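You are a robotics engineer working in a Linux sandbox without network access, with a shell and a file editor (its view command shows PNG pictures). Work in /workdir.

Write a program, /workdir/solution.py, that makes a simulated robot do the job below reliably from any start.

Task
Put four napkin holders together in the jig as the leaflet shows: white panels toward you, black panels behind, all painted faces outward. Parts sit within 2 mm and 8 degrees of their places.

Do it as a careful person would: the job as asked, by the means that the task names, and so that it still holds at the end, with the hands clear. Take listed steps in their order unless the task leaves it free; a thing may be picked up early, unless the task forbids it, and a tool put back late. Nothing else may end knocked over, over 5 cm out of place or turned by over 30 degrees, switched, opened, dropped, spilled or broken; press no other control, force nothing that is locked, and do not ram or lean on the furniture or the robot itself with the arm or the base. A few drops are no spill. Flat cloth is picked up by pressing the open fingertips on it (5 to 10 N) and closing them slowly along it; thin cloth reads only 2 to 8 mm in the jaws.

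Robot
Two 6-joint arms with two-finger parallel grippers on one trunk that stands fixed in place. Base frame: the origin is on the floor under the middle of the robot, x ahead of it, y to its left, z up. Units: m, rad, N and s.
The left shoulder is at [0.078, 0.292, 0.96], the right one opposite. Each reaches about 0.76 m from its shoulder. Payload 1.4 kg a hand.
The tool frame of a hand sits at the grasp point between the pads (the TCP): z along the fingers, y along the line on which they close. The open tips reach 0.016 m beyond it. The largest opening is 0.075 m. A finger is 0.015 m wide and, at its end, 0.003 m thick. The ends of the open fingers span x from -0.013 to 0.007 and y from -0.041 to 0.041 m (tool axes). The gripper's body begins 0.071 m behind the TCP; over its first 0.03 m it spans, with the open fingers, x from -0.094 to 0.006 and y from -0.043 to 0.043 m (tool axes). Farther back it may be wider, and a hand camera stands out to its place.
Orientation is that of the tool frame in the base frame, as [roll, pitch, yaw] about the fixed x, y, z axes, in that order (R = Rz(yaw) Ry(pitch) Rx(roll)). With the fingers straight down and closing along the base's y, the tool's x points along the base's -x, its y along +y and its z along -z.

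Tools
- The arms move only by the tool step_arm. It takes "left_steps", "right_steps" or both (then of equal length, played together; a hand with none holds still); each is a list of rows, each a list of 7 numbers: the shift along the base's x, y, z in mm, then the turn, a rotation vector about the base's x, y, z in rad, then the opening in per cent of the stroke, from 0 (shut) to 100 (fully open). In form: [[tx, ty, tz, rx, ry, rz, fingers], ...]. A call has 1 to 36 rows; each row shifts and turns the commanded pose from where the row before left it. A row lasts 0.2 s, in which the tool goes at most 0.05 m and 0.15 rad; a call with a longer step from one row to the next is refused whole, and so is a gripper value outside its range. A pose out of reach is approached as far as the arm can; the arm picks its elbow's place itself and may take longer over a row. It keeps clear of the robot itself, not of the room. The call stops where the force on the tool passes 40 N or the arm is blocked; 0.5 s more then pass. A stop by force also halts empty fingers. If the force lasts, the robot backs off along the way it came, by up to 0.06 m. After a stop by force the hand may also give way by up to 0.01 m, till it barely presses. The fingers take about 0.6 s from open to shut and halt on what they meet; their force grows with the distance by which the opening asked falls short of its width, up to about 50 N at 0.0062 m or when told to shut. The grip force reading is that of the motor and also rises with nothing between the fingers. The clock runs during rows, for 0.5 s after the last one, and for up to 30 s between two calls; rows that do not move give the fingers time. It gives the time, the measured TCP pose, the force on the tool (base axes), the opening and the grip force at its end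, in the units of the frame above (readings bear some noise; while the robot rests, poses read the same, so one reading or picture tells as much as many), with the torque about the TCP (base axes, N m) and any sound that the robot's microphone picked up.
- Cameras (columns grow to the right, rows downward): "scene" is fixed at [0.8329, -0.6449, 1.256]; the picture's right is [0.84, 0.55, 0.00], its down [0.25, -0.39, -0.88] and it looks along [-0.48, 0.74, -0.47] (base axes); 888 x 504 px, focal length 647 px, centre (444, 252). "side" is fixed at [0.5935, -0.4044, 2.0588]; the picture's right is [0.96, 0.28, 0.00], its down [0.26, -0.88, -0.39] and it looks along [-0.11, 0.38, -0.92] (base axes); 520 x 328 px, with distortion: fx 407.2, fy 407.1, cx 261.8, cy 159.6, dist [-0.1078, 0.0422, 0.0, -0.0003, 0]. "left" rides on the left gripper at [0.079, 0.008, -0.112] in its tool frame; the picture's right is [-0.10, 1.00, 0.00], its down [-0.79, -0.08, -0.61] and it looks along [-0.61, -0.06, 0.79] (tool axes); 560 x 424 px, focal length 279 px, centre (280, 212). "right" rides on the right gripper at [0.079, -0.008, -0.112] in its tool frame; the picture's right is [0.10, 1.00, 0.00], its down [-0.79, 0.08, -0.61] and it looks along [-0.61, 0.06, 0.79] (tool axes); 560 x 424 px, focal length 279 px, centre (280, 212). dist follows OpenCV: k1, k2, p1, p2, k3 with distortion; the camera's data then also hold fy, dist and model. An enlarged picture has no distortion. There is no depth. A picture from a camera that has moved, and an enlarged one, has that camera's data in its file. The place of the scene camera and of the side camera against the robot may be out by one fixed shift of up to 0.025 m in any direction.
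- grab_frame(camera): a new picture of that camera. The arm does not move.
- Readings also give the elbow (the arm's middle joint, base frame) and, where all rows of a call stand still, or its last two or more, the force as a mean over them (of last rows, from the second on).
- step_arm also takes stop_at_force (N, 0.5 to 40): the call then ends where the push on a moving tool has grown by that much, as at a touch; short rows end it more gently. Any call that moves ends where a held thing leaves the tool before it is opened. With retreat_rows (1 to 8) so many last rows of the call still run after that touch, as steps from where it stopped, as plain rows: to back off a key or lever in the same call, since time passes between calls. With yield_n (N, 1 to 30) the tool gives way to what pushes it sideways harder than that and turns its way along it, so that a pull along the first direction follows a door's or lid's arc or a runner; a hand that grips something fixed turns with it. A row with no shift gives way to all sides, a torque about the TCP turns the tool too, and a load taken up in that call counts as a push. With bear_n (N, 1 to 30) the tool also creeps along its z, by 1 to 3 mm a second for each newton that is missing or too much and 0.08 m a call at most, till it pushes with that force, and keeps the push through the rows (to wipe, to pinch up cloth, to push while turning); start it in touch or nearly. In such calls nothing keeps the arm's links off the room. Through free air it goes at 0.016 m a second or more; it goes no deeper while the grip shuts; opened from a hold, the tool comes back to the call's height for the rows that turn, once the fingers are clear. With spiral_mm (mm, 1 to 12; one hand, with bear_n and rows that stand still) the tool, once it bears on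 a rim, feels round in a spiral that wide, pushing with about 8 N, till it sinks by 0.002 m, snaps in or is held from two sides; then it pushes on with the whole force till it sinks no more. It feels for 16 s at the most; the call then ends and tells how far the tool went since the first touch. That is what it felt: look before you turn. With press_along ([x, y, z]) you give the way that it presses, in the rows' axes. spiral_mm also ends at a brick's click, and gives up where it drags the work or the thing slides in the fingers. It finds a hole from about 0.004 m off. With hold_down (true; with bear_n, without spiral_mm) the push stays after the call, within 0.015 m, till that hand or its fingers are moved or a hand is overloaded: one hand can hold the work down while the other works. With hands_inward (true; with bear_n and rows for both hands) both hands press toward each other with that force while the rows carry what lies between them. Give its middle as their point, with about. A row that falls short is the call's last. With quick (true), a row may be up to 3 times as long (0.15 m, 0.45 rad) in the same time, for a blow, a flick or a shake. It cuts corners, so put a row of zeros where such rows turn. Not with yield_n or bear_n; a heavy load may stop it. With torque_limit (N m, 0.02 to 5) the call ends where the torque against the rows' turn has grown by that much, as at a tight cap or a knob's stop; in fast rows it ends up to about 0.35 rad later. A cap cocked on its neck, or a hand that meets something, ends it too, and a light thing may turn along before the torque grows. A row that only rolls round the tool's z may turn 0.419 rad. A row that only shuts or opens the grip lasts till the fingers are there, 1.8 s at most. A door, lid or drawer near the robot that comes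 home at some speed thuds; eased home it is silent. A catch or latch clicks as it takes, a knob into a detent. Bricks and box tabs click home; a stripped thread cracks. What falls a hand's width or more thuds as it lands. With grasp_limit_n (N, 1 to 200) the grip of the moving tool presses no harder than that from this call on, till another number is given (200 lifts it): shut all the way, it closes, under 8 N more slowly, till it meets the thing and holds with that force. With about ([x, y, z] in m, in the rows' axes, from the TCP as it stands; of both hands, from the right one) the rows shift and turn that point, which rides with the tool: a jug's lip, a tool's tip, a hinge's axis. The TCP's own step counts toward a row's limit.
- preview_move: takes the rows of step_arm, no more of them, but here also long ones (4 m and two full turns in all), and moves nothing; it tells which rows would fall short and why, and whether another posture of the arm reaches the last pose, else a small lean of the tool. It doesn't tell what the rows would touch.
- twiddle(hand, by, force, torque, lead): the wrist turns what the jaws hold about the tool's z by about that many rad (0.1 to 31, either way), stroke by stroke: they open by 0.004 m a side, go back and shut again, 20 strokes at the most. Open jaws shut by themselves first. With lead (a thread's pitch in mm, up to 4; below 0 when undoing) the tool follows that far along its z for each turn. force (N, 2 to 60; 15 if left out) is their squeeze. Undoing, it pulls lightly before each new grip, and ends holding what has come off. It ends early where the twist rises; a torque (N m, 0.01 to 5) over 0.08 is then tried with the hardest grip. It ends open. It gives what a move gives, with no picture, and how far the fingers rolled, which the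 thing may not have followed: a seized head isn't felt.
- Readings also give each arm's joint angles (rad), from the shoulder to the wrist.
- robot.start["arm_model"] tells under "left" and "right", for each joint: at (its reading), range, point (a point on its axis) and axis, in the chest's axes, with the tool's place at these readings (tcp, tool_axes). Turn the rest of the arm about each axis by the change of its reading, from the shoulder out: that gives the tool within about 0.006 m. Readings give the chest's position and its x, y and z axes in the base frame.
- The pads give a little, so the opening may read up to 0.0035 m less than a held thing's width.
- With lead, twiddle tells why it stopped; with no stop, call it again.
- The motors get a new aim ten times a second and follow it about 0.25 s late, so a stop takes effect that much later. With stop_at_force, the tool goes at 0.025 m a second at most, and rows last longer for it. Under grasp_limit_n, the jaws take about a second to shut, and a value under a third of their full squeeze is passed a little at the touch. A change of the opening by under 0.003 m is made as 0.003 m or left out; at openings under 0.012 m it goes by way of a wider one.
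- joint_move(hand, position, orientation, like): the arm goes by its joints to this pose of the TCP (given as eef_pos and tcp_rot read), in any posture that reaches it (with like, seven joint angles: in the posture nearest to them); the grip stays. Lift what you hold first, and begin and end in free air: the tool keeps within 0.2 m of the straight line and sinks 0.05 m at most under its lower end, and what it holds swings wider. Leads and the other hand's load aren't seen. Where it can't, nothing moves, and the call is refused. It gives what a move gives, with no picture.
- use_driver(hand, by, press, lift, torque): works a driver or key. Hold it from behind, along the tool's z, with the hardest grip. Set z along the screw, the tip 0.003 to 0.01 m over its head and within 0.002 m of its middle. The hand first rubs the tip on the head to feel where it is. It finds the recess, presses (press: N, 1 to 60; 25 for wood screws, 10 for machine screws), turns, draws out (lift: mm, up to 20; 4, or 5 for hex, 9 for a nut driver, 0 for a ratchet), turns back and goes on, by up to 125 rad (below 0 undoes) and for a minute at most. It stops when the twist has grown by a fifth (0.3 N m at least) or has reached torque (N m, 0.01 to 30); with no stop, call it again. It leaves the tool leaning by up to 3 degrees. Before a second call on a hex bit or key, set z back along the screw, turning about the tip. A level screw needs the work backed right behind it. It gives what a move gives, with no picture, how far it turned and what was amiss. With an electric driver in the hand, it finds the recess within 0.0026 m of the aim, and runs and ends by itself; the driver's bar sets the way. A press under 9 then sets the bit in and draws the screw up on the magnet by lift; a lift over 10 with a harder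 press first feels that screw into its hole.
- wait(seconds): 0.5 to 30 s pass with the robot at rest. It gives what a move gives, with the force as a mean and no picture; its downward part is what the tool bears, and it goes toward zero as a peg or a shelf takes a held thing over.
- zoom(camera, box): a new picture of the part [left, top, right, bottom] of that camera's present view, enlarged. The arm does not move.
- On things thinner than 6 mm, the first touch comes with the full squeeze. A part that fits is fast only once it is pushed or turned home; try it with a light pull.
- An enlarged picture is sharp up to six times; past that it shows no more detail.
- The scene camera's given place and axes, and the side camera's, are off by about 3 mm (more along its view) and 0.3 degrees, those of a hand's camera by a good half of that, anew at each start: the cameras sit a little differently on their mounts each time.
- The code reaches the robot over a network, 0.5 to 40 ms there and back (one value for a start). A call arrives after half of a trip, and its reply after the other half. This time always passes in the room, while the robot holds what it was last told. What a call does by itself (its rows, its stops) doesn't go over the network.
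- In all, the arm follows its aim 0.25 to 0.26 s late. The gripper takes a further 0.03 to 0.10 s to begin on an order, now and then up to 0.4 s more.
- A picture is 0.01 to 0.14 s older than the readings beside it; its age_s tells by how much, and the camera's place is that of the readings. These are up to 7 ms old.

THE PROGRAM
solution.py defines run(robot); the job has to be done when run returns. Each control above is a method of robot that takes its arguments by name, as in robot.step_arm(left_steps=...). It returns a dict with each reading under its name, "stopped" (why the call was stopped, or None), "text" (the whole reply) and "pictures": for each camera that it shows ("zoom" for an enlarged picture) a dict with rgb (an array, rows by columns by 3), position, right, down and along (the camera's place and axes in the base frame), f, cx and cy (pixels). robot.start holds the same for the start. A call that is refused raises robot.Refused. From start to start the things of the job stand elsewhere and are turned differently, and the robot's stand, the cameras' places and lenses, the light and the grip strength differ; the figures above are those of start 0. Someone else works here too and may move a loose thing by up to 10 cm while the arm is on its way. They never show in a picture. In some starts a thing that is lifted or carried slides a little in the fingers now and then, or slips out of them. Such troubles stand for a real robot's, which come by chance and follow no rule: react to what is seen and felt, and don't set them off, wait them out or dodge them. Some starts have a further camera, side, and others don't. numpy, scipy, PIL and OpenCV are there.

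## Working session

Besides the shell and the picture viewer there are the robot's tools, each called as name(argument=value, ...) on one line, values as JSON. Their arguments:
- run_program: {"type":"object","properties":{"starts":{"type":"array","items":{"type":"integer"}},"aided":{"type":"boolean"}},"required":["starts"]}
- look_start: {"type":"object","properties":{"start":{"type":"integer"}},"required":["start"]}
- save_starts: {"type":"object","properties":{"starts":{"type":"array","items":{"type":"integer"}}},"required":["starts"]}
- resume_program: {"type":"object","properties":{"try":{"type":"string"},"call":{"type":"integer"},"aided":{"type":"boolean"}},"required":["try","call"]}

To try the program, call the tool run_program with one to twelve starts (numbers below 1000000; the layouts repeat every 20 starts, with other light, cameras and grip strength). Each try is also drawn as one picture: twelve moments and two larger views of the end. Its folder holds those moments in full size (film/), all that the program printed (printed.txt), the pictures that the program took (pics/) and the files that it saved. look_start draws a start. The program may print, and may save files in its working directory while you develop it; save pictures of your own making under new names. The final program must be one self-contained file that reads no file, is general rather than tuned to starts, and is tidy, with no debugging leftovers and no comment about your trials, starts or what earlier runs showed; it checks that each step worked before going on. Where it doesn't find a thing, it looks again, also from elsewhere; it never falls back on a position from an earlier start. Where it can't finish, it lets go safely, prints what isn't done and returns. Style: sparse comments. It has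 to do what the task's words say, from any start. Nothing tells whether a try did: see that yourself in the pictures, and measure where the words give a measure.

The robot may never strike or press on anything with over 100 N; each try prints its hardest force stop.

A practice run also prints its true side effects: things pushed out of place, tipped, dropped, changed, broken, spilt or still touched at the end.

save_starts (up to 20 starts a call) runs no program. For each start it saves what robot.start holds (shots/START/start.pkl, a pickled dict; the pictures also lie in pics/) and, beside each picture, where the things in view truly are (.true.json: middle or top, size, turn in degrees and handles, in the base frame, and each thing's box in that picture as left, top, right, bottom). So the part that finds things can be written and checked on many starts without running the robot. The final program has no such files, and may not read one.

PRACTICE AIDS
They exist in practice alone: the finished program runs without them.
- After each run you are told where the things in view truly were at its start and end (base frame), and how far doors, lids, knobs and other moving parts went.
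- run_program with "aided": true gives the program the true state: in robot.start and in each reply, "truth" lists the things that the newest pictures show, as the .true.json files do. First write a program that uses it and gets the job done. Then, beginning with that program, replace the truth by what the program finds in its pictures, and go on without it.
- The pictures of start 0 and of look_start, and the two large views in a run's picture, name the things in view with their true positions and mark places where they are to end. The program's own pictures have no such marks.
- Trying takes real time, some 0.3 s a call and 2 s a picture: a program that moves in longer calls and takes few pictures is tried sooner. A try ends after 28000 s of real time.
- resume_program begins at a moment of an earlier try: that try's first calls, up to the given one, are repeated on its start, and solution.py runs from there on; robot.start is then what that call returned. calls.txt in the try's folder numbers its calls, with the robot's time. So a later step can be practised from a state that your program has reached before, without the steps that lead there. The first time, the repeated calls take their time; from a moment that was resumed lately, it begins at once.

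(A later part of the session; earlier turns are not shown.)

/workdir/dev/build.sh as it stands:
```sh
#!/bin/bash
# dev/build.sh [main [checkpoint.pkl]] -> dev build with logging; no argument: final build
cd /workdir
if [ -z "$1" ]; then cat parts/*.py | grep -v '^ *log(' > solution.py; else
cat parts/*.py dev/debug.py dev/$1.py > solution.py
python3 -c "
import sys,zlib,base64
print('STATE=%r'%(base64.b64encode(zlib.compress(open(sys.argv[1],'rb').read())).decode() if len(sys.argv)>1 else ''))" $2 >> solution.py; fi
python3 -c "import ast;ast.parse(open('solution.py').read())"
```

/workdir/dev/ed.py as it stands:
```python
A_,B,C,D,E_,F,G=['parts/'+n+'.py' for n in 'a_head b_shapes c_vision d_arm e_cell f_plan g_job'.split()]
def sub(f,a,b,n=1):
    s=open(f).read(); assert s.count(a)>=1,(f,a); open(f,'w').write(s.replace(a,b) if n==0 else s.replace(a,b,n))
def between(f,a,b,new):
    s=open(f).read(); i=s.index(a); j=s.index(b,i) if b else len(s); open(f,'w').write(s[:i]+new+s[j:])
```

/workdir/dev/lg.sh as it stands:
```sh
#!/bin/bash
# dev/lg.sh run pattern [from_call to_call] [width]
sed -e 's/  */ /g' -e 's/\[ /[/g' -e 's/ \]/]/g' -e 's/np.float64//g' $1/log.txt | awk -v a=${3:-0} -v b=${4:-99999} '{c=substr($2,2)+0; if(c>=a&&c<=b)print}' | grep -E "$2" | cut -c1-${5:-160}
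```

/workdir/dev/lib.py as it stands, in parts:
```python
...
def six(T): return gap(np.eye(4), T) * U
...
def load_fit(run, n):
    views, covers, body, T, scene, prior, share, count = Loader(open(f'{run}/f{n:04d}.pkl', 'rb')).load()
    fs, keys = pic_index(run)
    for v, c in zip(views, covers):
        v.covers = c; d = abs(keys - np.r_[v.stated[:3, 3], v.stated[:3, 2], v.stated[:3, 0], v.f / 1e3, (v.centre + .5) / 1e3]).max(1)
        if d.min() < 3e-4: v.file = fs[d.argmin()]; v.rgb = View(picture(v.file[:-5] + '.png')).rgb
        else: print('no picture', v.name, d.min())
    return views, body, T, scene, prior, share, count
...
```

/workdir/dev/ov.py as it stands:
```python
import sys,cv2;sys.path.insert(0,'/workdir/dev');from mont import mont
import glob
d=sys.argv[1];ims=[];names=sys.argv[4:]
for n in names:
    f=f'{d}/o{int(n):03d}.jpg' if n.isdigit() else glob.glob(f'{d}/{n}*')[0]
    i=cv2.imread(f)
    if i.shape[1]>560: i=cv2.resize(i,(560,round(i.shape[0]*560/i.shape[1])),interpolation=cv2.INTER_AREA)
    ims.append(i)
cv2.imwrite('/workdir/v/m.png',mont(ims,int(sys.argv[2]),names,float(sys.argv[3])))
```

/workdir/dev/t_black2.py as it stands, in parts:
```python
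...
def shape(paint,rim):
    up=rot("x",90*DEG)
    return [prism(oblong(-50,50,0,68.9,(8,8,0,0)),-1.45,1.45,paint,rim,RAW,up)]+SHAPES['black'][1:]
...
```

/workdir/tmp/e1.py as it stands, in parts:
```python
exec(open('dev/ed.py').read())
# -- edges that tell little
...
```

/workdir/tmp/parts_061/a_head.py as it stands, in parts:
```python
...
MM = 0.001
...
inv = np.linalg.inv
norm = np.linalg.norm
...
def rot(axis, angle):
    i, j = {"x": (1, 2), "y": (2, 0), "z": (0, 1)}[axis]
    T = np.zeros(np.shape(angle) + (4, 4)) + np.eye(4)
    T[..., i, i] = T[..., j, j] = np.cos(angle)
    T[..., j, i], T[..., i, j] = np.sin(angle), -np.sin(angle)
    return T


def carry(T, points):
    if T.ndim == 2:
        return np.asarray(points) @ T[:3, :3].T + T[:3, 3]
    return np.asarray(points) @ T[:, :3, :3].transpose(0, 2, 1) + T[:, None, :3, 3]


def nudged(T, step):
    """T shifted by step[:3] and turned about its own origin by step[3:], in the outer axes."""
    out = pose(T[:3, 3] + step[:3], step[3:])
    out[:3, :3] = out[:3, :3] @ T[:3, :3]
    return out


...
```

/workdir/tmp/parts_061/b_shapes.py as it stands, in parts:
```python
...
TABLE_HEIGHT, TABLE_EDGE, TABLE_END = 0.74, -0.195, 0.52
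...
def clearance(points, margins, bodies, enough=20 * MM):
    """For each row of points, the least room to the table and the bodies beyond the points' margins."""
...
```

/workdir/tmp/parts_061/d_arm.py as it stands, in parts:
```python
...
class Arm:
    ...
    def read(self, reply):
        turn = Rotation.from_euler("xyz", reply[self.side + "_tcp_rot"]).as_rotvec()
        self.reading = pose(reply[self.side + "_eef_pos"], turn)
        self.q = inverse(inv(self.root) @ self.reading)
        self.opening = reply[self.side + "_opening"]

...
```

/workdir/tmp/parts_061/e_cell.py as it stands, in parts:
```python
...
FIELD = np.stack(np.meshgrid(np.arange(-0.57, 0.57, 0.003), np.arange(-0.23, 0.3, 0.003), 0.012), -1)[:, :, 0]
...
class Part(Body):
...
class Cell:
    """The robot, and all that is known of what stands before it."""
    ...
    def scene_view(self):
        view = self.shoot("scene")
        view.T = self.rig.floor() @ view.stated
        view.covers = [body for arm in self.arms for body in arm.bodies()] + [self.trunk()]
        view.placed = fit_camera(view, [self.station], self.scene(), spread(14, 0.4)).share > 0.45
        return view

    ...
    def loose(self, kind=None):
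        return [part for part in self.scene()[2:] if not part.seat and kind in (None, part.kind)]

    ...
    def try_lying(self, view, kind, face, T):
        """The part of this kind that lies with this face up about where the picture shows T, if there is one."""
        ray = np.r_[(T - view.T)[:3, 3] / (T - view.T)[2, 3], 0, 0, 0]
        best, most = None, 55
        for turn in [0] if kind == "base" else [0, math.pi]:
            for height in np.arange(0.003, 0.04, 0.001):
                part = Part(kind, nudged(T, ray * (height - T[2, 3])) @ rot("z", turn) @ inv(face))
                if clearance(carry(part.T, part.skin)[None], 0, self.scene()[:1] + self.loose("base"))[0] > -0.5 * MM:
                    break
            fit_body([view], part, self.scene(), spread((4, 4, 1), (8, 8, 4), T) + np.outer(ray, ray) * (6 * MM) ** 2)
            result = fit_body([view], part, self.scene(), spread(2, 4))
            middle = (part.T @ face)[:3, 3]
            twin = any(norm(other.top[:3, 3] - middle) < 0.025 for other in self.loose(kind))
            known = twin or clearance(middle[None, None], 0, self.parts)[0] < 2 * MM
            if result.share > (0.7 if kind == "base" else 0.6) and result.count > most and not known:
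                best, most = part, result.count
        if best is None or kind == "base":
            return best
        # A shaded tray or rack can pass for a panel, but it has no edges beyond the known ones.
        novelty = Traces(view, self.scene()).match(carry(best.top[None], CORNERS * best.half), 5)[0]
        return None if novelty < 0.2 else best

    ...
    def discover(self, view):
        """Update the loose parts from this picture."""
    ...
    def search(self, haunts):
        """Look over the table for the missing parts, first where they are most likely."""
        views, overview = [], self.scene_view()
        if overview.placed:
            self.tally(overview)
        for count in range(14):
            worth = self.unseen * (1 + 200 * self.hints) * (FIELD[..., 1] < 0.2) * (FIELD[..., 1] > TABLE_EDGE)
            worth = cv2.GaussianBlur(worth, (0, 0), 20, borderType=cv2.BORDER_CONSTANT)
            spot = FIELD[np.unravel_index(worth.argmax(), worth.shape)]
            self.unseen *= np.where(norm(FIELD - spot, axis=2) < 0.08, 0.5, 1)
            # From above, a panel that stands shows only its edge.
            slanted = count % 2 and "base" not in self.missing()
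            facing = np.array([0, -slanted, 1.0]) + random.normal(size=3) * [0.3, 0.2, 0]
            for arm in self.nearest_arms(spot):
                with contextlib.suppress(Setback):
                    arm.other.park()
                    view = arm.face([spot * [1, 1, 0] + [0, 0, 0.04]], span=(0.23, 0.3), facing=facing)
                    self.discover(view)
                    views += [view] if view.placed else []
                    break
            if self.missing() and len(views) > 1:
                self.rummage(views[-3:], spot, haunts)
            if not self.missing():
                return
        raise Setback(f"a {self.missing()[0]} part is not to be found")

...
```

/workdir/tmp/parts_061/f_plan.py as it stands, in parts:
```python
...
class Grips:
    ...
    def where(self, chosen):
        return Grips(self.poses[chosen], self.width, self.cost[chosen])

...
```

```bash
cd /workdir && dev/lg.sh runs/063_start428 "fit base.* at .3[0-9][0-9]|cam r|CAND" 0 400 175 | head -70; python3 dev/ov.py runs/063_start428 2 1 68 74
```

```text
 11.3 c4 cam r4 0.83 258 [-23.92 -8.55 -5.73 1.99 -3.8 1.04] o010
 11.3 c6 cam r6 0.96 256 [-0.5 0.73 0.77 0.34 -0.09 -0.01] o018
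 59.5 c19 cam r19 0.80 145 [2.03 -5.14 2.25 0.51 -0.14 -0.07] o069
 59.5 c19 fit base ['r19'] 0.00 0 moved [11.9 13.63 -26.35 0.1 14.94 4.84] at [359.73 95.04 -21.35 9.96 12.8 79.38] o074
 59.5 c19 fit base ['r19'] 0.00 0 moved [0. 0. 0. 0. 0. 0.] at [359.73 95.04 -21.35 9.96 12.8 79.38] o075
 75.7 c23 CAND [-443.01 42.57 51.65 -24.94 99.07 36.54] 0.12 5 -1.4
 75.7 c23 CAND [-442.1 41.9 52.7 -2.32 98.57 94.64] 0.09 5 5.1
 164.9 c38 cam r38 0.74 70 [2.69 -0.27 0.85 0.18 -0.75 -0.35] o105
 239.4 c51 CAND [-163.13 -59.46 96.94 56.29 -17.52 127.4] 0.44 29 10.4
 274.9 c60 cam r60 0.98 103 [0.25 0.12 2.63 0.52 0.15 -0.07] o145
 292.8 c62 CAND [-377.59 -6.98 38.73 58.72 -40.46 -23.63] 0.10 10 -2.0
 292.8 c62 CAND [-373.65 21.57 106.2 -71.09 -41.89 144.16] 0.19 23 20.0
 360.9 c75 CAND [-183.14 163.01 30.16 67.33 -9.46 -8.04] 0.38 91 -2.2
 360.9 c75 CAND [-198.76 171.75 24.03 49.97 -11.68 1.82] 0.35 37 -11.9
 360.9 c75 CAND [-176.25 161.72 25.21 69.51 4.48 -14.25] 0.37 79 -9.2
 360.9 c75 CAND [-190.05 170.22 30.63 54.6 -9.74 0.81] 0.41 58 -7.2
 360.9 c75 CAND [-237.49 208.57 32.23 60.47 -41.82 -63.28] 0.16 14 -7.9
 374.7 c77 CAND [-142.32 190.69 39.46 58.04 2.44 60.21] 0.27 18 -46.3
 454.1 c89 CAND [-178.66 156.65 78.1 69.42 -60.5 57.19] 0.32 24 9.0
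 454.1 c89 CAND [-184.65 163.26 24.33 69.72 -1.55 -14.92] 0.45 64 -6.7
 479.9 c94 cam r94 0.99 216 [0.01 -0.31 3.07 0.84 -0.1 -0.14] o263
 499.7 c98 CAND [-188.44 -63.64 85.17 22.77 53.6 121.76] 0.07 11 -0.6
 522.0 c101 CAND [-140.75 -59.55 61.19 -157.26 -9.76 73.08] 0.24 24 6.1
 549.6 c107 cam r107 1.00 136 [-0.24 0.02 1.38 0.27 0.07 -0.07] o303
 557.4 c109 cam r109 0.97 252 [0.58 0.95 -1.01 0.08 -0.44 -0.17] o310
 567.8 c111 cam r111 0.00 0 [0. 0. 0. 0. 0. 0.] o316
 632.3 c122 cam r122 0.75 74 [0.49 1.61 1.87 0.28 -0.58 -0.03] o330
 708.0 c132 CAND [-213.42 48.03 42.21 -117.92 75.14 -16.05] 0.44 38 -1.4
 708.0 c132 CAND [-221.27 95.13 68.66 44.87 -61.39 93.19] 0.46 47 -0.3
 708.0 c132 CAND [-199.09 39.27 37.16 43.84 -22.59 -58.07] 0.28 22 -1.4
 731.1 c136 cam r136 0.94 197 [-1.82 0.14 0.44 0.28 0.25 -0.04] o368
 731.1 c136 CAND [222.1 -64.93 106.29 -82.17 85.28 -50.2] 0.20 18 1.7
 731.1 c136 CAND [221.09 -54.79 98.04 -79.15 87.74 -45.5] 0.23 20 1.7
 747.0 c139 cam r139 0.98 283 [1.36 0.86 -1.93 -0.16 -0.25 -0.17] o388
 792.5 c150 cam r150 0.70 69 [-1.5 1.56 -1.78 0.44 0.49 0.06] o401
 817.4 c155 CAND [-202.33 -65.48 78.17 -24. 12.65 -6.05] 0.15 16 0.1
 817.4 c155 CAND [-173.17 -66.87 80.35 -16.06 53.66 87.53] 0.31 20 3.2
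 854.8 c160 fit base ['r150', 'l155', 'l160'] 0.23 11 moved [-0.87 1.82 0.6 4.54 -0.14 4.75] at [326.29 98.25 38.55 -8.85 41.8 24.51] o432 o433 o434
 854.8 c160 fit base ['r150', 'l155', 'l160'] 0.22 11 moved [0. -0.06 0.08 0.18 -0.39 0.73] at [326.29 98.2 38.63 -9.03 41.34 25.23] o435 o436 o437
 854.8 c160 CAND [326.29 98.2 38.63 -9.03 41.34 25.23] 0.22 11 1.2
 854.8 c160 fit base ['r150', 'l155', 'l160'] 0.41 21 moved [5.39 1.84 -1.08 -2.96 8.95 7.73] at [327.57 93.98 38.77 52.62 -1.16 161.92] o438 o439 o440
 854.8 c160 fit base ['r150', 'l155', 'l160'] 0.42 21 moved [0.09 -0.24 -0.11 -0.91 0.24 -0.08] at [327.66 93.74 38.66 52.75 0.13 161.51] o441 o442 o443
 854.8 c160 CAND [327.66 93.74 38.66 52.75 0.13 161.51] 0.42 21 3.9
 854.8 c160 fit base ['r150', 'l155', 'l160'] 0.28 18 moved [1.46 2.06 -0.24 0.97 6.76 2.08] at [331.1 88.74 25.47 -5.56 20.8 61.52] o444 o445 o446
 854.8 c160 fit base ['r150', 'l155', 'l160'] 0.37 24 moved [0.06 0.13 0.12 -0.02 0.28 0.21] at [331.15 88.86 25.59 -5.47 21.06 61.74] o447 o448 o449
 854.8 c160 CAND [331.15 88.86 25.59 -5.47 21.06 61.74] 0.37 24 1.3
 884.6 c166 cam r166 0.95 211 [0.29 0.35 0.88 0.1 -0.1 -0.14] o450
 929.1 c172 cam r172 1.00 138 [-0.7 -1.01 1.38 0.54 0.34 0.18] o466
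 977.8 c177 CAND [-218.21 -61.8 102.91 88.59 -0.07 -103.42] 0.20 20 0.5
1003.0 c182 cam r182 0.00 0 [0. 0. 0. 0. 0. 0.] o493
1016.3 c184 cam r184 1.00 245 [0.54 0.36 -0.82 0. -0.27 -0.14] o500
1046.4 c189 cam r189 0.71 74 [3.27 1.57 0.41 0.38 -0.63 -0.13] o508
1095.3 c198 cam r198 0.94 104 [-0.24 0.03 0.69 0.08 0.06 -0.03] o521
1118.8 c202 CAND [64. -46. 17.5 0. 0. 0.] 0.00 0 -1.1
1148.3 c207 cam r207 0.62 83 [1.89 0.23 0.06 0.04 -0.34 -0.33] o540
1148.3 c207 CAND [64. -46. 17.5 0. 0. 0.] 0.00 0 -1.1
1163.5 c210 cam r210 0.78 160 [-2.79 1.93 -1.63 0.17 0.48 0.17] o553
1211.1 c220 cam r220 0.87 60 [-1.21 2.41 -0.7 0.19 0.19 0.36] o567
1211.1 c220 fit base ['r210', 'l215', 'r220'] 0.29 22 moved [5.23 5.97 4.5 -7.41 4.44 -2.64] at [377.53 -38.46 76.63 -3.23 51.37 119.44] o574 o575 o576
1211.1 c220 fit base ['r210', 'l215', 'r220'] 0.30 22 moved [-0.04 0.04 0.04 -0.06 0.08 0.06] at [377.48 -38.42 76.67 -3.21 51.49 119.48] o577 o578 o579
1211.1 c220 CAND [377.48 -38.42 76.67 -3.21 51.49 119.48] 0.30 22 20.0
1211.1 c220 fit base ['r210', 'l215', 'r220'] 0.17 14 moved [-6.73 4.61 4.04 -2.66 1.5 7.12] at [314.3 -24.12 80.02 -16.22 45.84 66.33] o580 o581 o582
1211.1 c220 fit base ['r210', 'l215', 'r220'] 0.16 13 moved [-0.55 -0.06 0.01 -0.36 -0.02 0.23] at [313.75 -24.18 80.03 -16.63 46.03 66.41] o583 o584 o585
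1211.1 c220 CAND [313.75 -24.18 80.03 -16.63 46.03 66.41] 0.16 13 14.2
1269.6 c231 cam r231 0.99 186 [0.7 0.69 0.91 0.06 -0.12 -0.19] o593
1279.4 c233 cam r233 0.95 242 [-2.32 -0.07 0.22 -0.02 0.11 0.38] o599
1279.4 c233 CAND [193.15 -52.97 102.98 -59.64 14.63 47.07] 0.17 15 -0.3
1322.7 c241 CAND [-185.02 173.34 93.53 62.08 -61.6 64.84] 0.22 25 7.0
1337.1 c243 CAND [-227.59 -70.94 73.38 -78.14 -44.23 125.63] 0.16 20 -0.3
1337.1 c243 CAND [-207.11 -70.22 98.15 -46. -45.53 -83.05] 0.24 26 6.6
```

View /workdir/v/m.png

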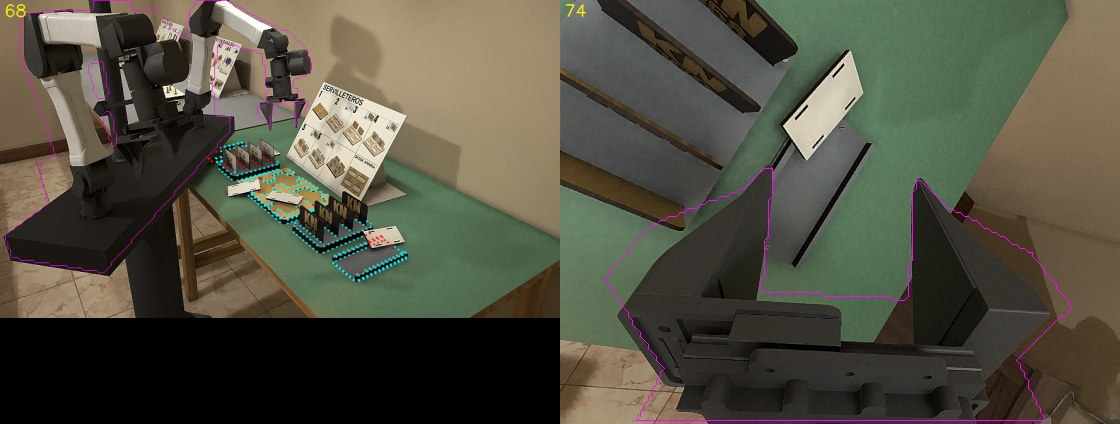

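```bash
cd /workdir && python3 dev/ov.py runs/063_start428 4 0.6 105 145 263 303 310 330 368 388 401 450 466 508 521 540 553 567; cat parts/c_vision.py | sed -n 95,249p
```

```text
        edges = solid.edges[facing[solid.edges[:, 2]] | facing[solid.edges[:, 3]]]
        corners = carry(body.T, solid.corners)
        pixels, depth = view.project(corners)
        for a, b in edges[:, :2]:
            length = min(norm(pixels[a] - pixels[b]), 3000)
            if max(depth[a], depth[b]) > 0.02 and length > 7:
                count = max(1, round(length / spacing))
                share = (np.arange(count) + 0.5) / count
                points.append(corners[a] + share[:, None] * (corners[b] - corners[a]))
                tangents.append(np.tile(corners[b] - corners[a], (count, 1)))
    return np.vstack(points), np.vstack(tangents)


class Edges:
    """Visible edge points of some bodies, with how well the picture matches at each sideways slip."""

    def __init__(self, view, targets, scene, reach, spacing=9):
        self.view = view
        step = max(0.5, reach / 20)
        found = [outline(view, body, spacing) for body in targets]
        points, tangents = (np.vstack(part) for part in zip(*found))
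        seen = view.shows(points, scene, 0.4 * MM) & view.holds(view.project(points)[0], 5)
        points, tangents = points[seen], tangents[seen]
        pixels = view.project(points)[0]
        along = view.project(points + 1e-4 * tangents / norm(tangents, axis=1)[:, None])[0] - pixels
        along /= norm(along, axis=1)[:, None] + 1e-12
        across = along[:, ::-1] * [1, -1]

        window = np.hanning(18)[1:-1]
        line = pixels[:, None] + across[:, None] * (np.arange(-8, 9) * step)[:, None]
        depth, colour, owner = view.cast(line, scene + view.covers)
        expected = np.diff(gaussian_filter1d(colour @ HUES, 1.6, axis=1, mode="nearest"), axis=1)
        power = np.einsum("nkc,k->n", expected ** 2, window)
        keep = (power > 150) & np.all(owner < len(scene), axis=1)
        self.points, self.pixels, self.across = points[keep], pixels[keep], across[keep]
        # White on white may show no edge at all, and what lies beyond the table may have any colour.
        self.pale = colour.min((1, 2))[keep] > 120
        self.remote = view.overshoots(line, depth).any(1)[keep]

        count = int(np.ceil(reach / step))
        self.step, self.slips = step, np.arange(-count, count + 1) * step
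        self.match = self.strength = np.zeros((0, len(self.slips)))
        if not keep.any():
            return
        line = self.pixels[:, None] + self.across[:, None] * (np.arange(-8 - count, 9 + count) * step)[:, None]
        sideways = along[keep][:, None] * 2
        profile = view.sample(np.vstack([line - sideways, line, line + sideways]), 1.2 * step)
        profile = np.diff(profile.reshape(3, *line.shape[:2], 3).mean(0) @ HUES, axis=1)
        frames = np.lib.stride_tricks.sliding_window_view(profile, 16, axis=1)
        unit = expected[keep] * window[:, None] / np.sqrt(power[keep])[:, None, None]
        self.strength = np.einsum("nsck,nkc->ns", frames, unit)
        energy = np.einsum("nsck,k->ns", frames ** 2, window)
        self.match = self.strength / np.sqrt(energy + 12 + 0.02 * power[keep, None])

    def jacobian(self, pivot):
        """Sideways slip of each point, in pixels, for a nudge about the pivot."""
        view = self.view
        depth = view.project(self.points)[1]
        axial = np.einsum("nk,nk->n", self.across, self.pixels - view.centre)
        pull = (view.f * self.across @ view.T[:3, :2].T - axial[:, None] * view.T[:3, 2]) / depth[:, None]
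        return np.hstack([pull, np.cross(self.points - pivot, pull)])

    def peaks(self):
        """The best slip of each point and its weight."""
        middle = self.strength[:, 1:-1]
        summit = (middle >= self.strength[:, :-2]) & (middle > self.strength[:, 2:])
        merit = np.where(summit, self.match[:, 1:-1] - 0.2 * (self.slips[1:-1] / self.slips[-1]) ** 2, -1)
        best = merit.argmax(1) + 1
        rows = np.arange(len(best))
        low, top, high = (self.strength[rows, best + k] for k in (-1, 0, 1))
        fine = np.clip(0.5 * (high - low) / np.maximum(2 * top - low - high, 1e-9), -0.5, 0.5)
        weight = np.clip((self.match[rows, best] - 0.4) / 0.4, 0, 1) * summit[rows, best - 1]
        return self.slips[best] + fine * self.step, weight


def vote(sets, pivot, prior):
    """The nudge within the prior that most edge points agree on."""
    root = np.linalg.cholesky(prior + 1e-14 * np.eye(6))
    J = np.vstack([e.jacobian(pivot) / e.step for e in sets]) @ root
    table = np.vstack([np.clip(e.match, 0, None) ** 2 for e in sets])
    table = np.pad(table, ((0, 0), (1, 1)))
    pick = np.linspace(0, len(J) - 1, min(len(J), 300)).astype(int)
    J, table = np.float32(J[pick]), table[pick]
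    _, gains, axes = np.linalg.svd(J / math.sqrt(len(J)), full_matrices=False)
    middles = np.arange(len(J)) * table.shape[1] + table.shape[1] // 2

    def best(tries, width, count):
        wide = np.float32(gaussian_filter1d(maximum_filter1d(table, width, axis=1), width / 3, axis=1))
        slips = np.clip(np.rint(np.float32(tries) @ J.T), -(table.shape[1] // 2), table.shape[1] // 2)
        score = wide.ravel()[slips.astype(np.int32) + middles].mean(1) - 0.002 * (tries ** 2).sum(1)
        return tries[np.argsort(-score)[:count]]

    count = int(np.clip(40 * np.prod(np.maximum(gains, 1)), 1000, 20000))
    tries = best(random.normal(size=(count, 6)) * np.minimum(1.3, gains) @ axes, 5, 60)
    for width in (5, 5, 3, 3, 3, 3, 1, 1, 1):
        jitter = random.normal(size=(15 * len(tries), 6)) * np.minimum(0.7, 0.25 * (width + 0.5) / gains) @ axes
        tries = best(np.vstack([tries, np.repeat(tries, 15, axis=0) + jitter]), width, 20 + 8 * width)
    return root @ tries[0]


class Fit:
    """Outcome of a fit: how many of the visible edge points agree, how many plainly do not, and what they pin down."""

    def __init__(self, count=0, total=0, against=0, information=None):
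        self.count, self.total, self.against, self.information = count, total, against, information
        self.share = count / max(total, 1)


def fit(views, targets, scene, mover, put, prior, spacing):
    """Align the targets' edges with the pictures by giving the mover, a body or a view, new poses through put."""
    start, sense = mover.T, -1 if mover in views else 1
    sets = [Edges(view, targets, scene, 2, 2 * spacing) for view in views]
    J = np.vstack([e.jacobian(start[:3, 3]) for e in sets])
    if len(J) < 6:
        return Fit()
    doubt = np.percentile(np.sqrt(np.einsum("ni,ij,nj->n", J, prior, J)), 80)
    for scale in (1, 0.3):
        if doubt * scale > (1.5 if scale == 1 else 2.5):
            sets = [Edges(view, targets, scene, np.clip(3 * doubt * scale, 8, 70), 1.3 * spacing) for view in views]
            if sum(len(e.points) for e in sets) < 6:
                return Fit()
            put(nudged(mover.T, sense * vote(sets, mover.T[:3, 3], prior * scale ** 2)))
    stiffness = inv(prior)
    for reach in (8, 5, 3) if doubt > 6 else (5, 3):
        sets = [Edges(view, targets, scene, reach, spacing) for view in views]
        J = sense * np.vstack([e.jacobian(mover.T[:3, 3]) for e in sets])
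        if len(J) < 6:
            return Fit()
        slip, merit = (np.concatenate(part) for part in zip(*(e.peaks() for e in sets)))
        step = np.zeros(6)
        for width in np.geomspace(reach / 2, 0.5, 8):
            weight = merit / (1 + ((slip - J @ step) / width) ** 2) ** 2
            weight /= 0.5 ** 2 + weight.sum() * 0.06 ** 2
            information = J.T @ (J * weight[:, None])
            step = np.linalg.solve(information + stiffness, J.T @ (weight * slip) - stiffness @ gap(start, mover.T))
        put(nudged(mover.T, step))
    good = (abs(slip - J @ step) < np.maximum(1.0, 0.2 * MM * norm(J[:, :3], axis=1))) & (merit > 0.3)
    pale, remote = np.concatenate([e.pale for e in sets]), np.concatenate([e.remote for e in sets])
    return Fit(good.sum(), np.sum(good | ~pale), np.sum(~(good | pale | remote)), information)


def fit_body(views, body, scene, prior):
    scene = scene if body in scene else scene + [body]
    return fit(views, [body], scene, body, lambda T: setattr(body, "T", T), prior, 6)


def fit_camera(view, targets, scene, prior):
    """Correct the camera's pose. What rides with the camera goes along."""
    def put(T):
        for cover in view.covers:
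            if cover.rides:
                cover.T = T @ inv(view.T) @ cover.T
        view.T = T

    return fit([view], targets, scene, view, put, prior, 9)
```

View /workdir/v/m.png

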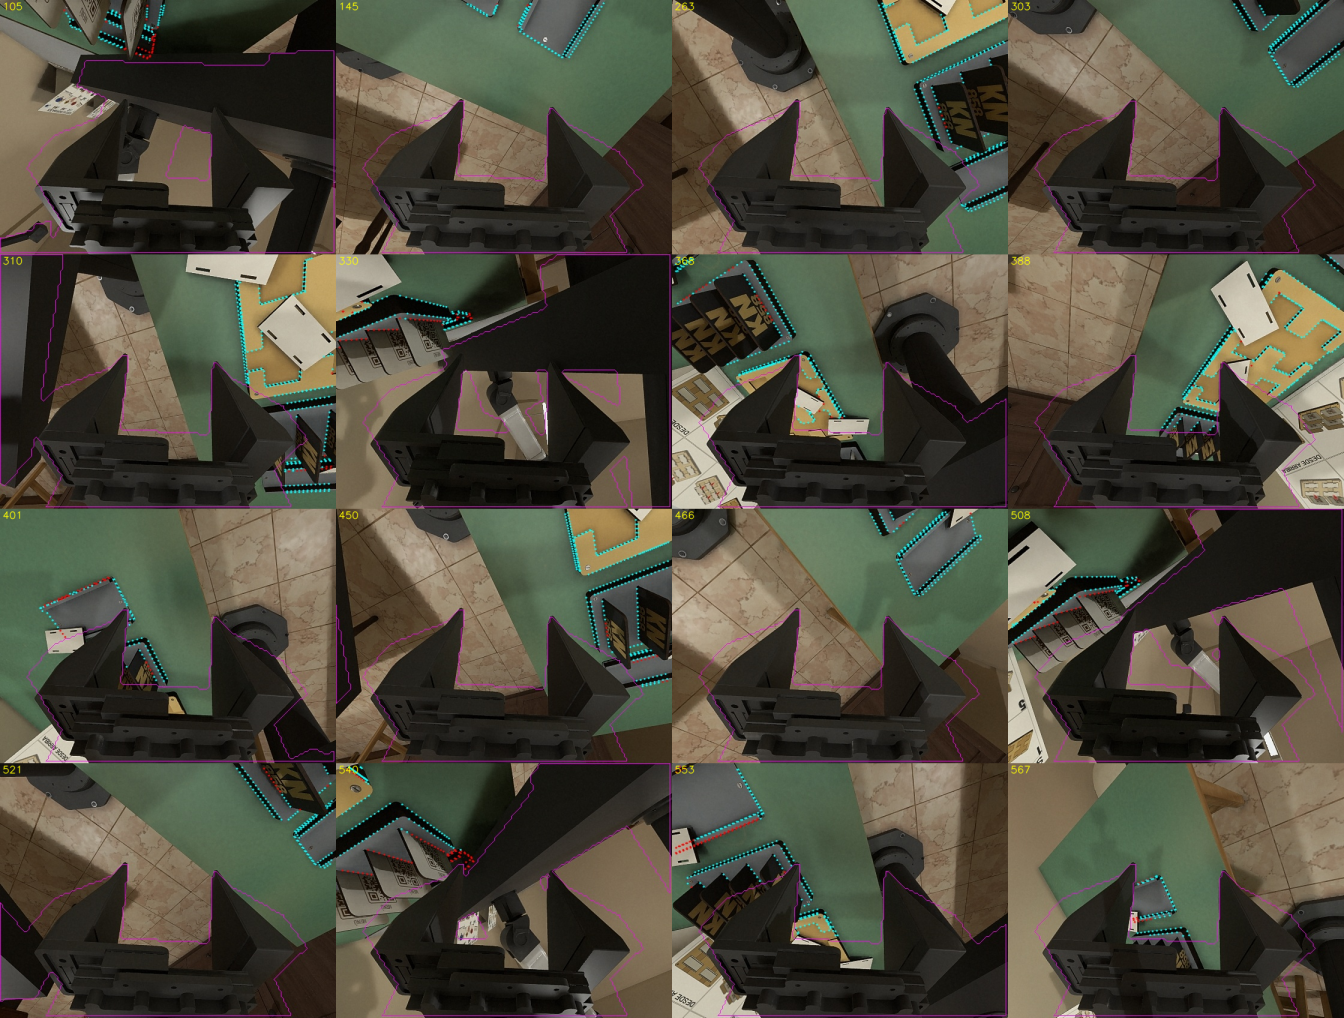

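```bash
cd /workdir && python3 - <<'E'
exec(open('dev/ed.py').read())
sub(E_, '''        for turn in [0] if kind == "base" else [0, math.pi]:
            for height in np.arange(0.003, 0.04, 0.001):
                part = Part(kind, nudged(T, ray * (height - T[2, 3])) @ rot("z", turn) @ inv(face))
                if clearance(carry(part.T, part.skin)[None], 0, self.scene()[:1] + self.loose("base"))[0] > -0.5 * MM:
                    break
''', '''        for lowest, turn in itertools.product((0.003, 0.014, 0.022), [0] if kind == "base" else [0, math.pi]):
            if best is not None and not turn:
                break
            for height in np.arange(lowest, 0.04, 0.001):
                part = Part(kind, nudged(T, ray * (height - T[2, 3])) @ rot("z", turn) @ inv(face))
                if clearance(carry(part.T, part.skin)[None], 0, self.scene()[:1] + self.loose("base"))[0] > -0.5 * MM:
                    break
''')
sub(E_, '''        views, overview = [], self.scene_view()
''', '''        views, overview, patience = [], self.scene_view(), 0.1
''')
sub(E_, '''            worth = self.unseen * (1 + 200 * self.hints) * (FIELD[..., 1] < 0.2) * (FIELD[..., 1] > TABLE_EDGE)
''', '''            worth = self.unseen + 200 * self.hints * (self.unseen + patience)
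            worth *= (FIELD[..., 1] < 0.2) & (FIELD[..., 1] > TABLE_EDGE)
''')
sub(E_, '''            self.unseen *= np.where(norm(FIELD - spot, axis=2) < 0.08, 0.5, 1)
''', '''            fading = np.where(norm(FIELD - spot, axis=2) < 0.08, 0.5, 1)
            self.unseen, patience = self.unseen * fading, patience * fading
''')
E
cat > dev/t_try.py <<'E'
exec(open('dev/lib.py').read())
def log(*a): pass
views, body, T, scene, prior, share, count = load_fit('runs/063_start428', 74)
cell=Cell.__new__(Cell); cell.station, cell.leaflet = scene[:2]; cell.parts=[p for p in scene[2:] if p is not body]; cell.arms=[]
cell.unseen=np.ones(FIELD.shape[:2]); cell.hints=0*cell.unseen
base=list(cell.parts)
for k in range(8):
    cell.parts=list(base); t=time.time(); cell.discover(views[0]); print([six(p.T) for p in cell.parts if p not in base], round(time.time()-t,1))
E
python3 dev/t_try.py
```

```text
[array([342.26,  76.74,  19.1 ,  16.63,  19.61,  77.87])] 0.7
[array([342.25,  76.67,  19.13,  16.61,  19.56,  77.88])] 0.7
[array([342.18,  76.49,  19.22,  16.6 ,  19.45,  77.9 ])] 0.7
[array([342.24,  76.71,  19.18,  16.52,  19.66,  77.8 ])] 0.7
[array([342.26,  76.55,  19.03,  16.55,  19.56,  77.84])] 0.7
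[array([344.64,  78.27,  12.7 ,  16.6 ,  17.43,  78.86])] 0.6
[array([344.94,  78.57,  12.05,  16.31,  17.37,  78.77])] 0.6
[array([342.26,  76.7 ,  19.11,  16.48,  19.77,  77.74])] 0.7
```

```bash
cd /workdir && dev/build.sh main_b && grep -c patience solution.py
```

```text
3
```

run_program(starts=[428,448,468])

```text
start 428: the program ran to its end; ended at 381 s after 203 calls; force stops 0; side effects: none; picture: runs/064_start428/film.png
truly, at the start (base frame, m): white panel middle [0.221, 0.193, 0.783], turned -45.0 degrees; white panel middle [0.255, 0.227, 0.783], turned -45.0 degrees; white panel middle [0.289, 0.261, 0.783], turned -45.0 degrees; white panel middle [0.323, 0.295, 0.783], turned -45.0 degrees; white base middle [0.307, 0.067, 0.757], turned -162.0 degrees; white base middle [0.302, 0.396, 0.743], turned -46.0 degrees; black panel middle [0.546, -0.132, 0.783], turned -45.0 degrees; black panel middle [0.58, -0.098, 0.783], turned -45.0 degrees; black panel middle [0.614, -0.064, 0.783], turned -45.0 degrees; black panel middle [0.648, -0.031, 0.783], turned -45.0 degrees; white base middle [0.443, 0.033, 0.759], turned 170.0 degrees; white base middle [0.731, -0.105, 0.757], turned -145.0 degrees; leaflet middle [0.591, 0.261, 0.873], turned -50.0 degrees
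truly, at the end (base frame, m): white panel middle [0.221, 0.193, 0.783], turned -45.0 degrees; white panel middle [0.255, 0.227, 0.783], turned -45.0 degrees; white panel middle [0.289, 0.261, 0.783], turned -45.0 degrees; white panel middle [0.323, 0.295, 0.783], turned -45.0 degrees; white base middle [0.357, 0.094, 0.755], turned 135.0 degrees; white base middle [0.448, 0.004, 0.755], turned -45.0 degrees; black panel middle [0.546, -0.132, 0.783], turned -45.0 degrees; black panel middle [0.58, -0.098, 0.783], turned -45.0 degrees; black panel middle [0.614, -0.064, 0.783], turned -45.0 degrees; black panel middle [0.648, -0.031, 0.783], turned -45.0 degrees; white base middle [0.422, 0.16, 0.755], turned 135.0 degrees; white base middle [0.513, 0.069, 0.755], turned 135.0 degrees; leaflet middle [0.591, 0.261, 0.873], turned -50.0 degrees
DONE
cpu 56 setbacks: []

start 448: the program ran to its end; ended at 500 s after 274 calls; force stops 0; side effects: none; picture: runs/064_start448/film.png
truly, at the start (base frame, m): white panel middle [0.221, 0.193, 0.783], turned -45.0 degrees; white panel middle [0.255, 0.227, 0.783], turned -45.0 degrees; white panel middle [0.289, 0.261, 0.783], turned -45.0 degrees; white panel middle [0.323, 0.295, 0.783], turned -45.0 degrees; white base middle [0.307, 0.067, 0.757], turned -162.0 degrees; white base middle [0.303, 0.396, 0.743], turned -46.0 degrees; black panel middle [0.546, -0.133, 0.783], turned -45.0 degrees; black panel middle [0.58, -0.099, 0.783], turned -45.0 degrees; black panel middle [0.614, -0.065, 0.783], turned -45.0 degrees; black panel middle [0.648, -0.031, 0.783], turned -45.0 degrees; white base middle [0.443, 0.033, 0.759], turned 170.0 degrees; white base middle [0.731, -0.106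, 0.757], turned -145.0 degrees; leaflet middle [0.591, 0.261, 0.873], turned -50.0 degrees
truly, at the end (base frame, m): white panel middle [0.221, 0.193, 0.783], turned -45.0 degrees; white panel middle [0.255, 0.227, 0.783], turned -45.0 degrees; white panel middle [0.289, 0.261, 0.783], turned -45.0 degrees; white panel middle [0.323, 0.295, 0.783], turned -45.0 degrees; white base middle [0.357, 0.094, 0.755], turned 135.0 degrees; white base middle [0.448, 0.003, 0.755], turned -45.0 degrees; black panel middle [0.546, -0.133, 0.783], turned -45.0 degrees; black panel middle [0.58, -0.099, 0.783], turned -45.0 degrees; black panel middle [0.614, -0.065, 0.783], turned -45.0 degrees; black panel middle [0.648, -0.031, 0.783], turned -45.0 degrees; white base middle [0.422, 0.159, 0.755], turned 135.0 degrees; white base middle [0.513, 0.068, 0.755], turned 135.0 degrees; leaflet middle [0.591, 0.261, 0.873], turned -50.0 degrees
DONE
cpu 79 setbacks: ['c151 the right hand did not get the base part']

start 468: the program ran to its end; ended at 701 s after 378 calls; force stops 0; side effects: none; picture: runs/064_start468/film.png
truly, at the start (base frame, m): white panel middle [0.221, 0.193, 0.783], turned -45.0 degrees; white panel middle [0.255, 0.227, 0.783], turned -45.0 degrees; white panel middle [0.289, 0.261, 0.783], turned -45.0 degrees; white panel middle [0.323, 0.295, 0.783], turned -45.0 degrees; white base middle [0.307, 0.067, 0.757], turned -162.0 degrees; white base middle [0.302, 0.396, 0.743], turned -46.0 degrees; black panel middle [0.546, -0.132, 0.783], turned -45.0 degrees; black panel middle [0.58, -0.098, 0.783], turned -45.0 degrees; black panel middle [0.614, -0.064, 0.783], turned -45.0 degrees; black panel middle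 [0.648, -0.031, 0.783], turned -45.0 degrees; white base middle [0.443, 0.033, 0.759], turned 170.0 degrees; white base middle [0.731, -0.105, 0.757], turned -145.0 degrees; leaflet middle [0.591, 0.261, 0.873], turned -50.0 degrees
truly, at the end (base frame, m): white panel middle [0.221, 0.193, 0.783], turned -45.0 degrees; white panel middle [0.255, 0.227, 0.783], turned -45.0 degrees; white panel middle [0.289, 0.261, 0.783], turned -45.0 degrees; white panel middle [0.323, 0.295, 0.783], turned -45.0 degrees; white base middle [0.357, 0.094, 0.755], turned 135.0 degrees; white base middle [0.448, 0.004, 0.755], turned -45.0 degrees; black panel middle [0.545, -0.133, 0.783], turned -45.0 degrees; black panel middle [0.579, -0.099, 0.783], turned -45.0 degrees; black panel middle [0.614, -0.064, 0.783], turned -45.0 degrees; black panel middle [0.648, -0.031, 0.783], turned -45.0 degrees; white base middle [0.422, 0.16, 0.755], turned 135.0 degrees; white base middle [0.513, 0.068, 0.755], turned 135.0 degrees; leaflet middle [0.591, 0.261, 0.873], turned -50.0 degrees
DONE
cpu 129 setbacks: ['c144 the right hand did not get the base part', 'c168 the right arm is held back', 'c187 the right hand did not get the base part']
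```

```bash
cd /workdir && for r in 428 448 468; do echo == $r; dev/lg.sh runs/064_start$r "CHOOSE|GRIP|SETBACK|STROKE|HOLD|STOP" 125 400 230; done
```

```text
== 428
 264.5 c138 CHOOSE base [343. 82.46 18.55 16.97 19.96 79.6] [(-31.1)] ('right', array([-55.51, 1.9 , 9.03, 8.48, 121.27, -4.75]), array([28.87]))
 287.5 c155 GRIP err [0.79 -0.78 -0.06 0.18 -0.08 -0.38]
 293.0 c159 HOLD right [-48.14 -0.58 7.95 4.55 123.27 -2.18] [inf]
 314.7 c167 CHOOSE base [120.56 -135.54 5.5 0. -0. 14.57] [(-59.2)] ('left', array([-10.07, 0. , 11.7 , 0. , 141. , 0.]), array([0.75]))
 343.4 c181 GRIP err [-0.34 -0.75 -0.52 -0.01 -0.03 -0.35]
 347.7 c185 HOLD left [-10.43 -0.19 11.13 0.02 140.91 -0.12] [0.13]
== 448
 239.5 c131 CHOOSE base [342.37 77.08 19.08 15.1 18. 77.86] [(-34.6)] ('right', array([-55.51, 1.9 , 9.03, 8.48, 121.27, -4.75]), array([25.45]))
 270.5 c149 GRIP err [1.03 3.32 -1.3 -0.12 -0.22 -0.17]
 273.7 c151 SETBACK the right hand did not get the base part
 284.1 c156 CHOOSE base [354.09 83.63 15.4 12.09 16.37 103.85] [(48.9)] None
 284.1 c156 STROKE right draw [344.98 44.05 36.63 -107.33 70.23 24.25] [4.17 -23.64 0.] to [356.87 67.88 15.38 12.24 15.91 103.93]
 321.6 c175 CHOOSE base [367.88 70.63 8.4 0. -0.01 91.51] [(42.5)] None
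 321.6 c175 STROKE right draw [377.78 35.01 24.42 -101.99 72.18 10.97] [14.59 -82.72 0.] to [381.07 -4.21 8.5 -0. -0. 91.51]
 358.0 c194 CHOOSE base [385.43 -3.41 8.43 0.01 -0.01 88.29] [(40.6)] None
 358.0 c194 STROKE right draw [366.18 -35.55 26.63 -111.38 85.6 11.43] [-14.59 -82.72 0.] to [372.23 -78.26 8.5 -0. -0. 88.29]
 391.2 c210 CHOOSE base [363.76 -73.87 9.24 0. -0. 90.98] [(-38.2)] ('right', array([-49.01, 0. , 12.44, 0. , 154. , 0.]), array([21.84]))
 406.7 c219 GRIP err [0.39 0.46 -0.06 -0.24 0.13 -0.17]
 411.8 c223 HOLD right [-47.97 -0.06 11.24 0.08 154.15 0.49] [inf]
 436.0 c237 CHOOSE base [118.74 -135.53 5.5 -0. 0. 15.28] [(-59.1)] ('left', array([-8.6 , 0. , 12.18, 0. , 147.5 , 0.]), array([0.91]))
 461.1 c249 GRIP err [-1.19 0.07 -0.16 0.15 0.27 0.03]
 465.7 c253 HOLD left [-9.59 -0.08 12.06 0.24 147.31 0.14] [0.15]
== 468
 260.2 c142 GRIP err [1.32 0.29 -0.81 0.32 0.16 0.71]
 263.3 c144 SETBACK the right hand did not get the base part
 275.6 c149 CHOOSE base [342.4 76.53 18.91 16.57 20.4 77.42] [(-32.6)] ('right', array([-49.51, 1.9 , 9.03, 8.48, 121.27, -4.75]), array([27.42]))
 302.8 c168 SETBACK the right arm is held back
 313.1 c172 CHOOSE base [341.92 76.46 19.15 16.39 19.63 77.81] [(-34.2)] ('right', array([-49.51, 1.9 , 9.03, 8.48, 121.27, -4.75]), array([25.76]))
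 331.6 c185 GRIP err [2.42 -1.69 -1.48 0.75 0.23 1.01]
 334.7 c187 SETBACK the right hand did not get the base part
 344.5 c192 CHOOSE base [353.45 85.21 15.67 9.81 17.8 96.02] [(45.5)] None
 344.5 c192 STROKE right draw [341.04 47.14 38.72 -112.6 63.96 25.56] [4.17 -23.64 0.] to [356.23 69.46 14.74 11.89 13.56 96.81]
 384.1 c212 CHOOSE base [355.57 75.51 15.97 13.55 13.41 95.53] [(67.9)] None
 384.1 c212 STROKE right draw [344.15 36.31 35.98 -107.71 68.72 34.46] [-6.25 -35.45 0.] to [350.71 47.94 16.2 14.35 15.98 95.18]
 423.8 c229 CHOOSE base [348.35 58.97 9.45 12.31 12.17 99.53] [(49.7)] None
 423.8 c229 STROKE right push [359.2 -7.12 18.92 -60.31 127.03 43.78] [-4.17 23.64 0.] to [345.59 74.73 17.27 15.36 18.25 98.58]
 461.3 c255 CHOOSE base [343.94 53.31 18.82 15.77 12.17 100.66] [(79.6)] None
 461.3 c255 STROKE right draw [336.16 13.47 37.65 31.4 155.63 56.88] [-11.11 -63.03 0.] to [334.21 -1.84 20.4 0. 0. 100.95]
 499.8 c270 CHOOSE base [345.6 52.32 10.08 17.45 8.45 101.8] [(59.0)] None
 499.8 c270 STROKE right push [349.82 -13.89 18.07 -117.98 67.73 36.61] [-4.85 23.5 0.] to [342.65 67.72 18.58 17.25 20.4 97.99]
 535.7 c287 CHOOSE base [343.29 49.95 19.62 16.71 12.5 99.87] [(70.2)] None
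 535.7 c287 STROKE right draw [361.97 15.37 28.98 40.12 150.85 58.11] [-11.11 -63.03 0.] to [333.57 -5.2 20.4 -0. -0. 100.17]
 578.0 c307 CHOOSE base [344.08 48.18 18.22 17.33 18.32 86.39] [(-29.9)] ('right', array([-58.61, 1.54, 6.55, -4.9 , 127.68, -10.05]), array([30.13]))
 598.5 c322 GRIP err [1.52 0.25 0.62 0.43 -0.05 -0.26]
 603.8 c326 HOLD right [-48.52 3.11 6.43 -3.66 127.39 -10.56] [inf]
 626.4 c334 CHOOSE base [120.09 -134.91 5.5 -0. -0. 14.75] [(-58.6)] ('left', array([-15.41, 0. , 11.01, 0. , 134.5 , 0.]), array([1.45]))
 651.5 c343 CHOOSE base [130.71 -129.74 5.92 -0.19 -0.12 14.78] [(-57.4)] ('left', array([-12.6 , 0. , 12.18, 0. , 147.5 , 0.]), array([2.64]))
 662.6 c354 GRIP err [-0.03 0.2 0.99 -0.07 0.01 0.03]
 666.9 c358 HOLD left [-12.18 -0.07 13.04 -0.13 147.52 -0.1] [0.15]
```

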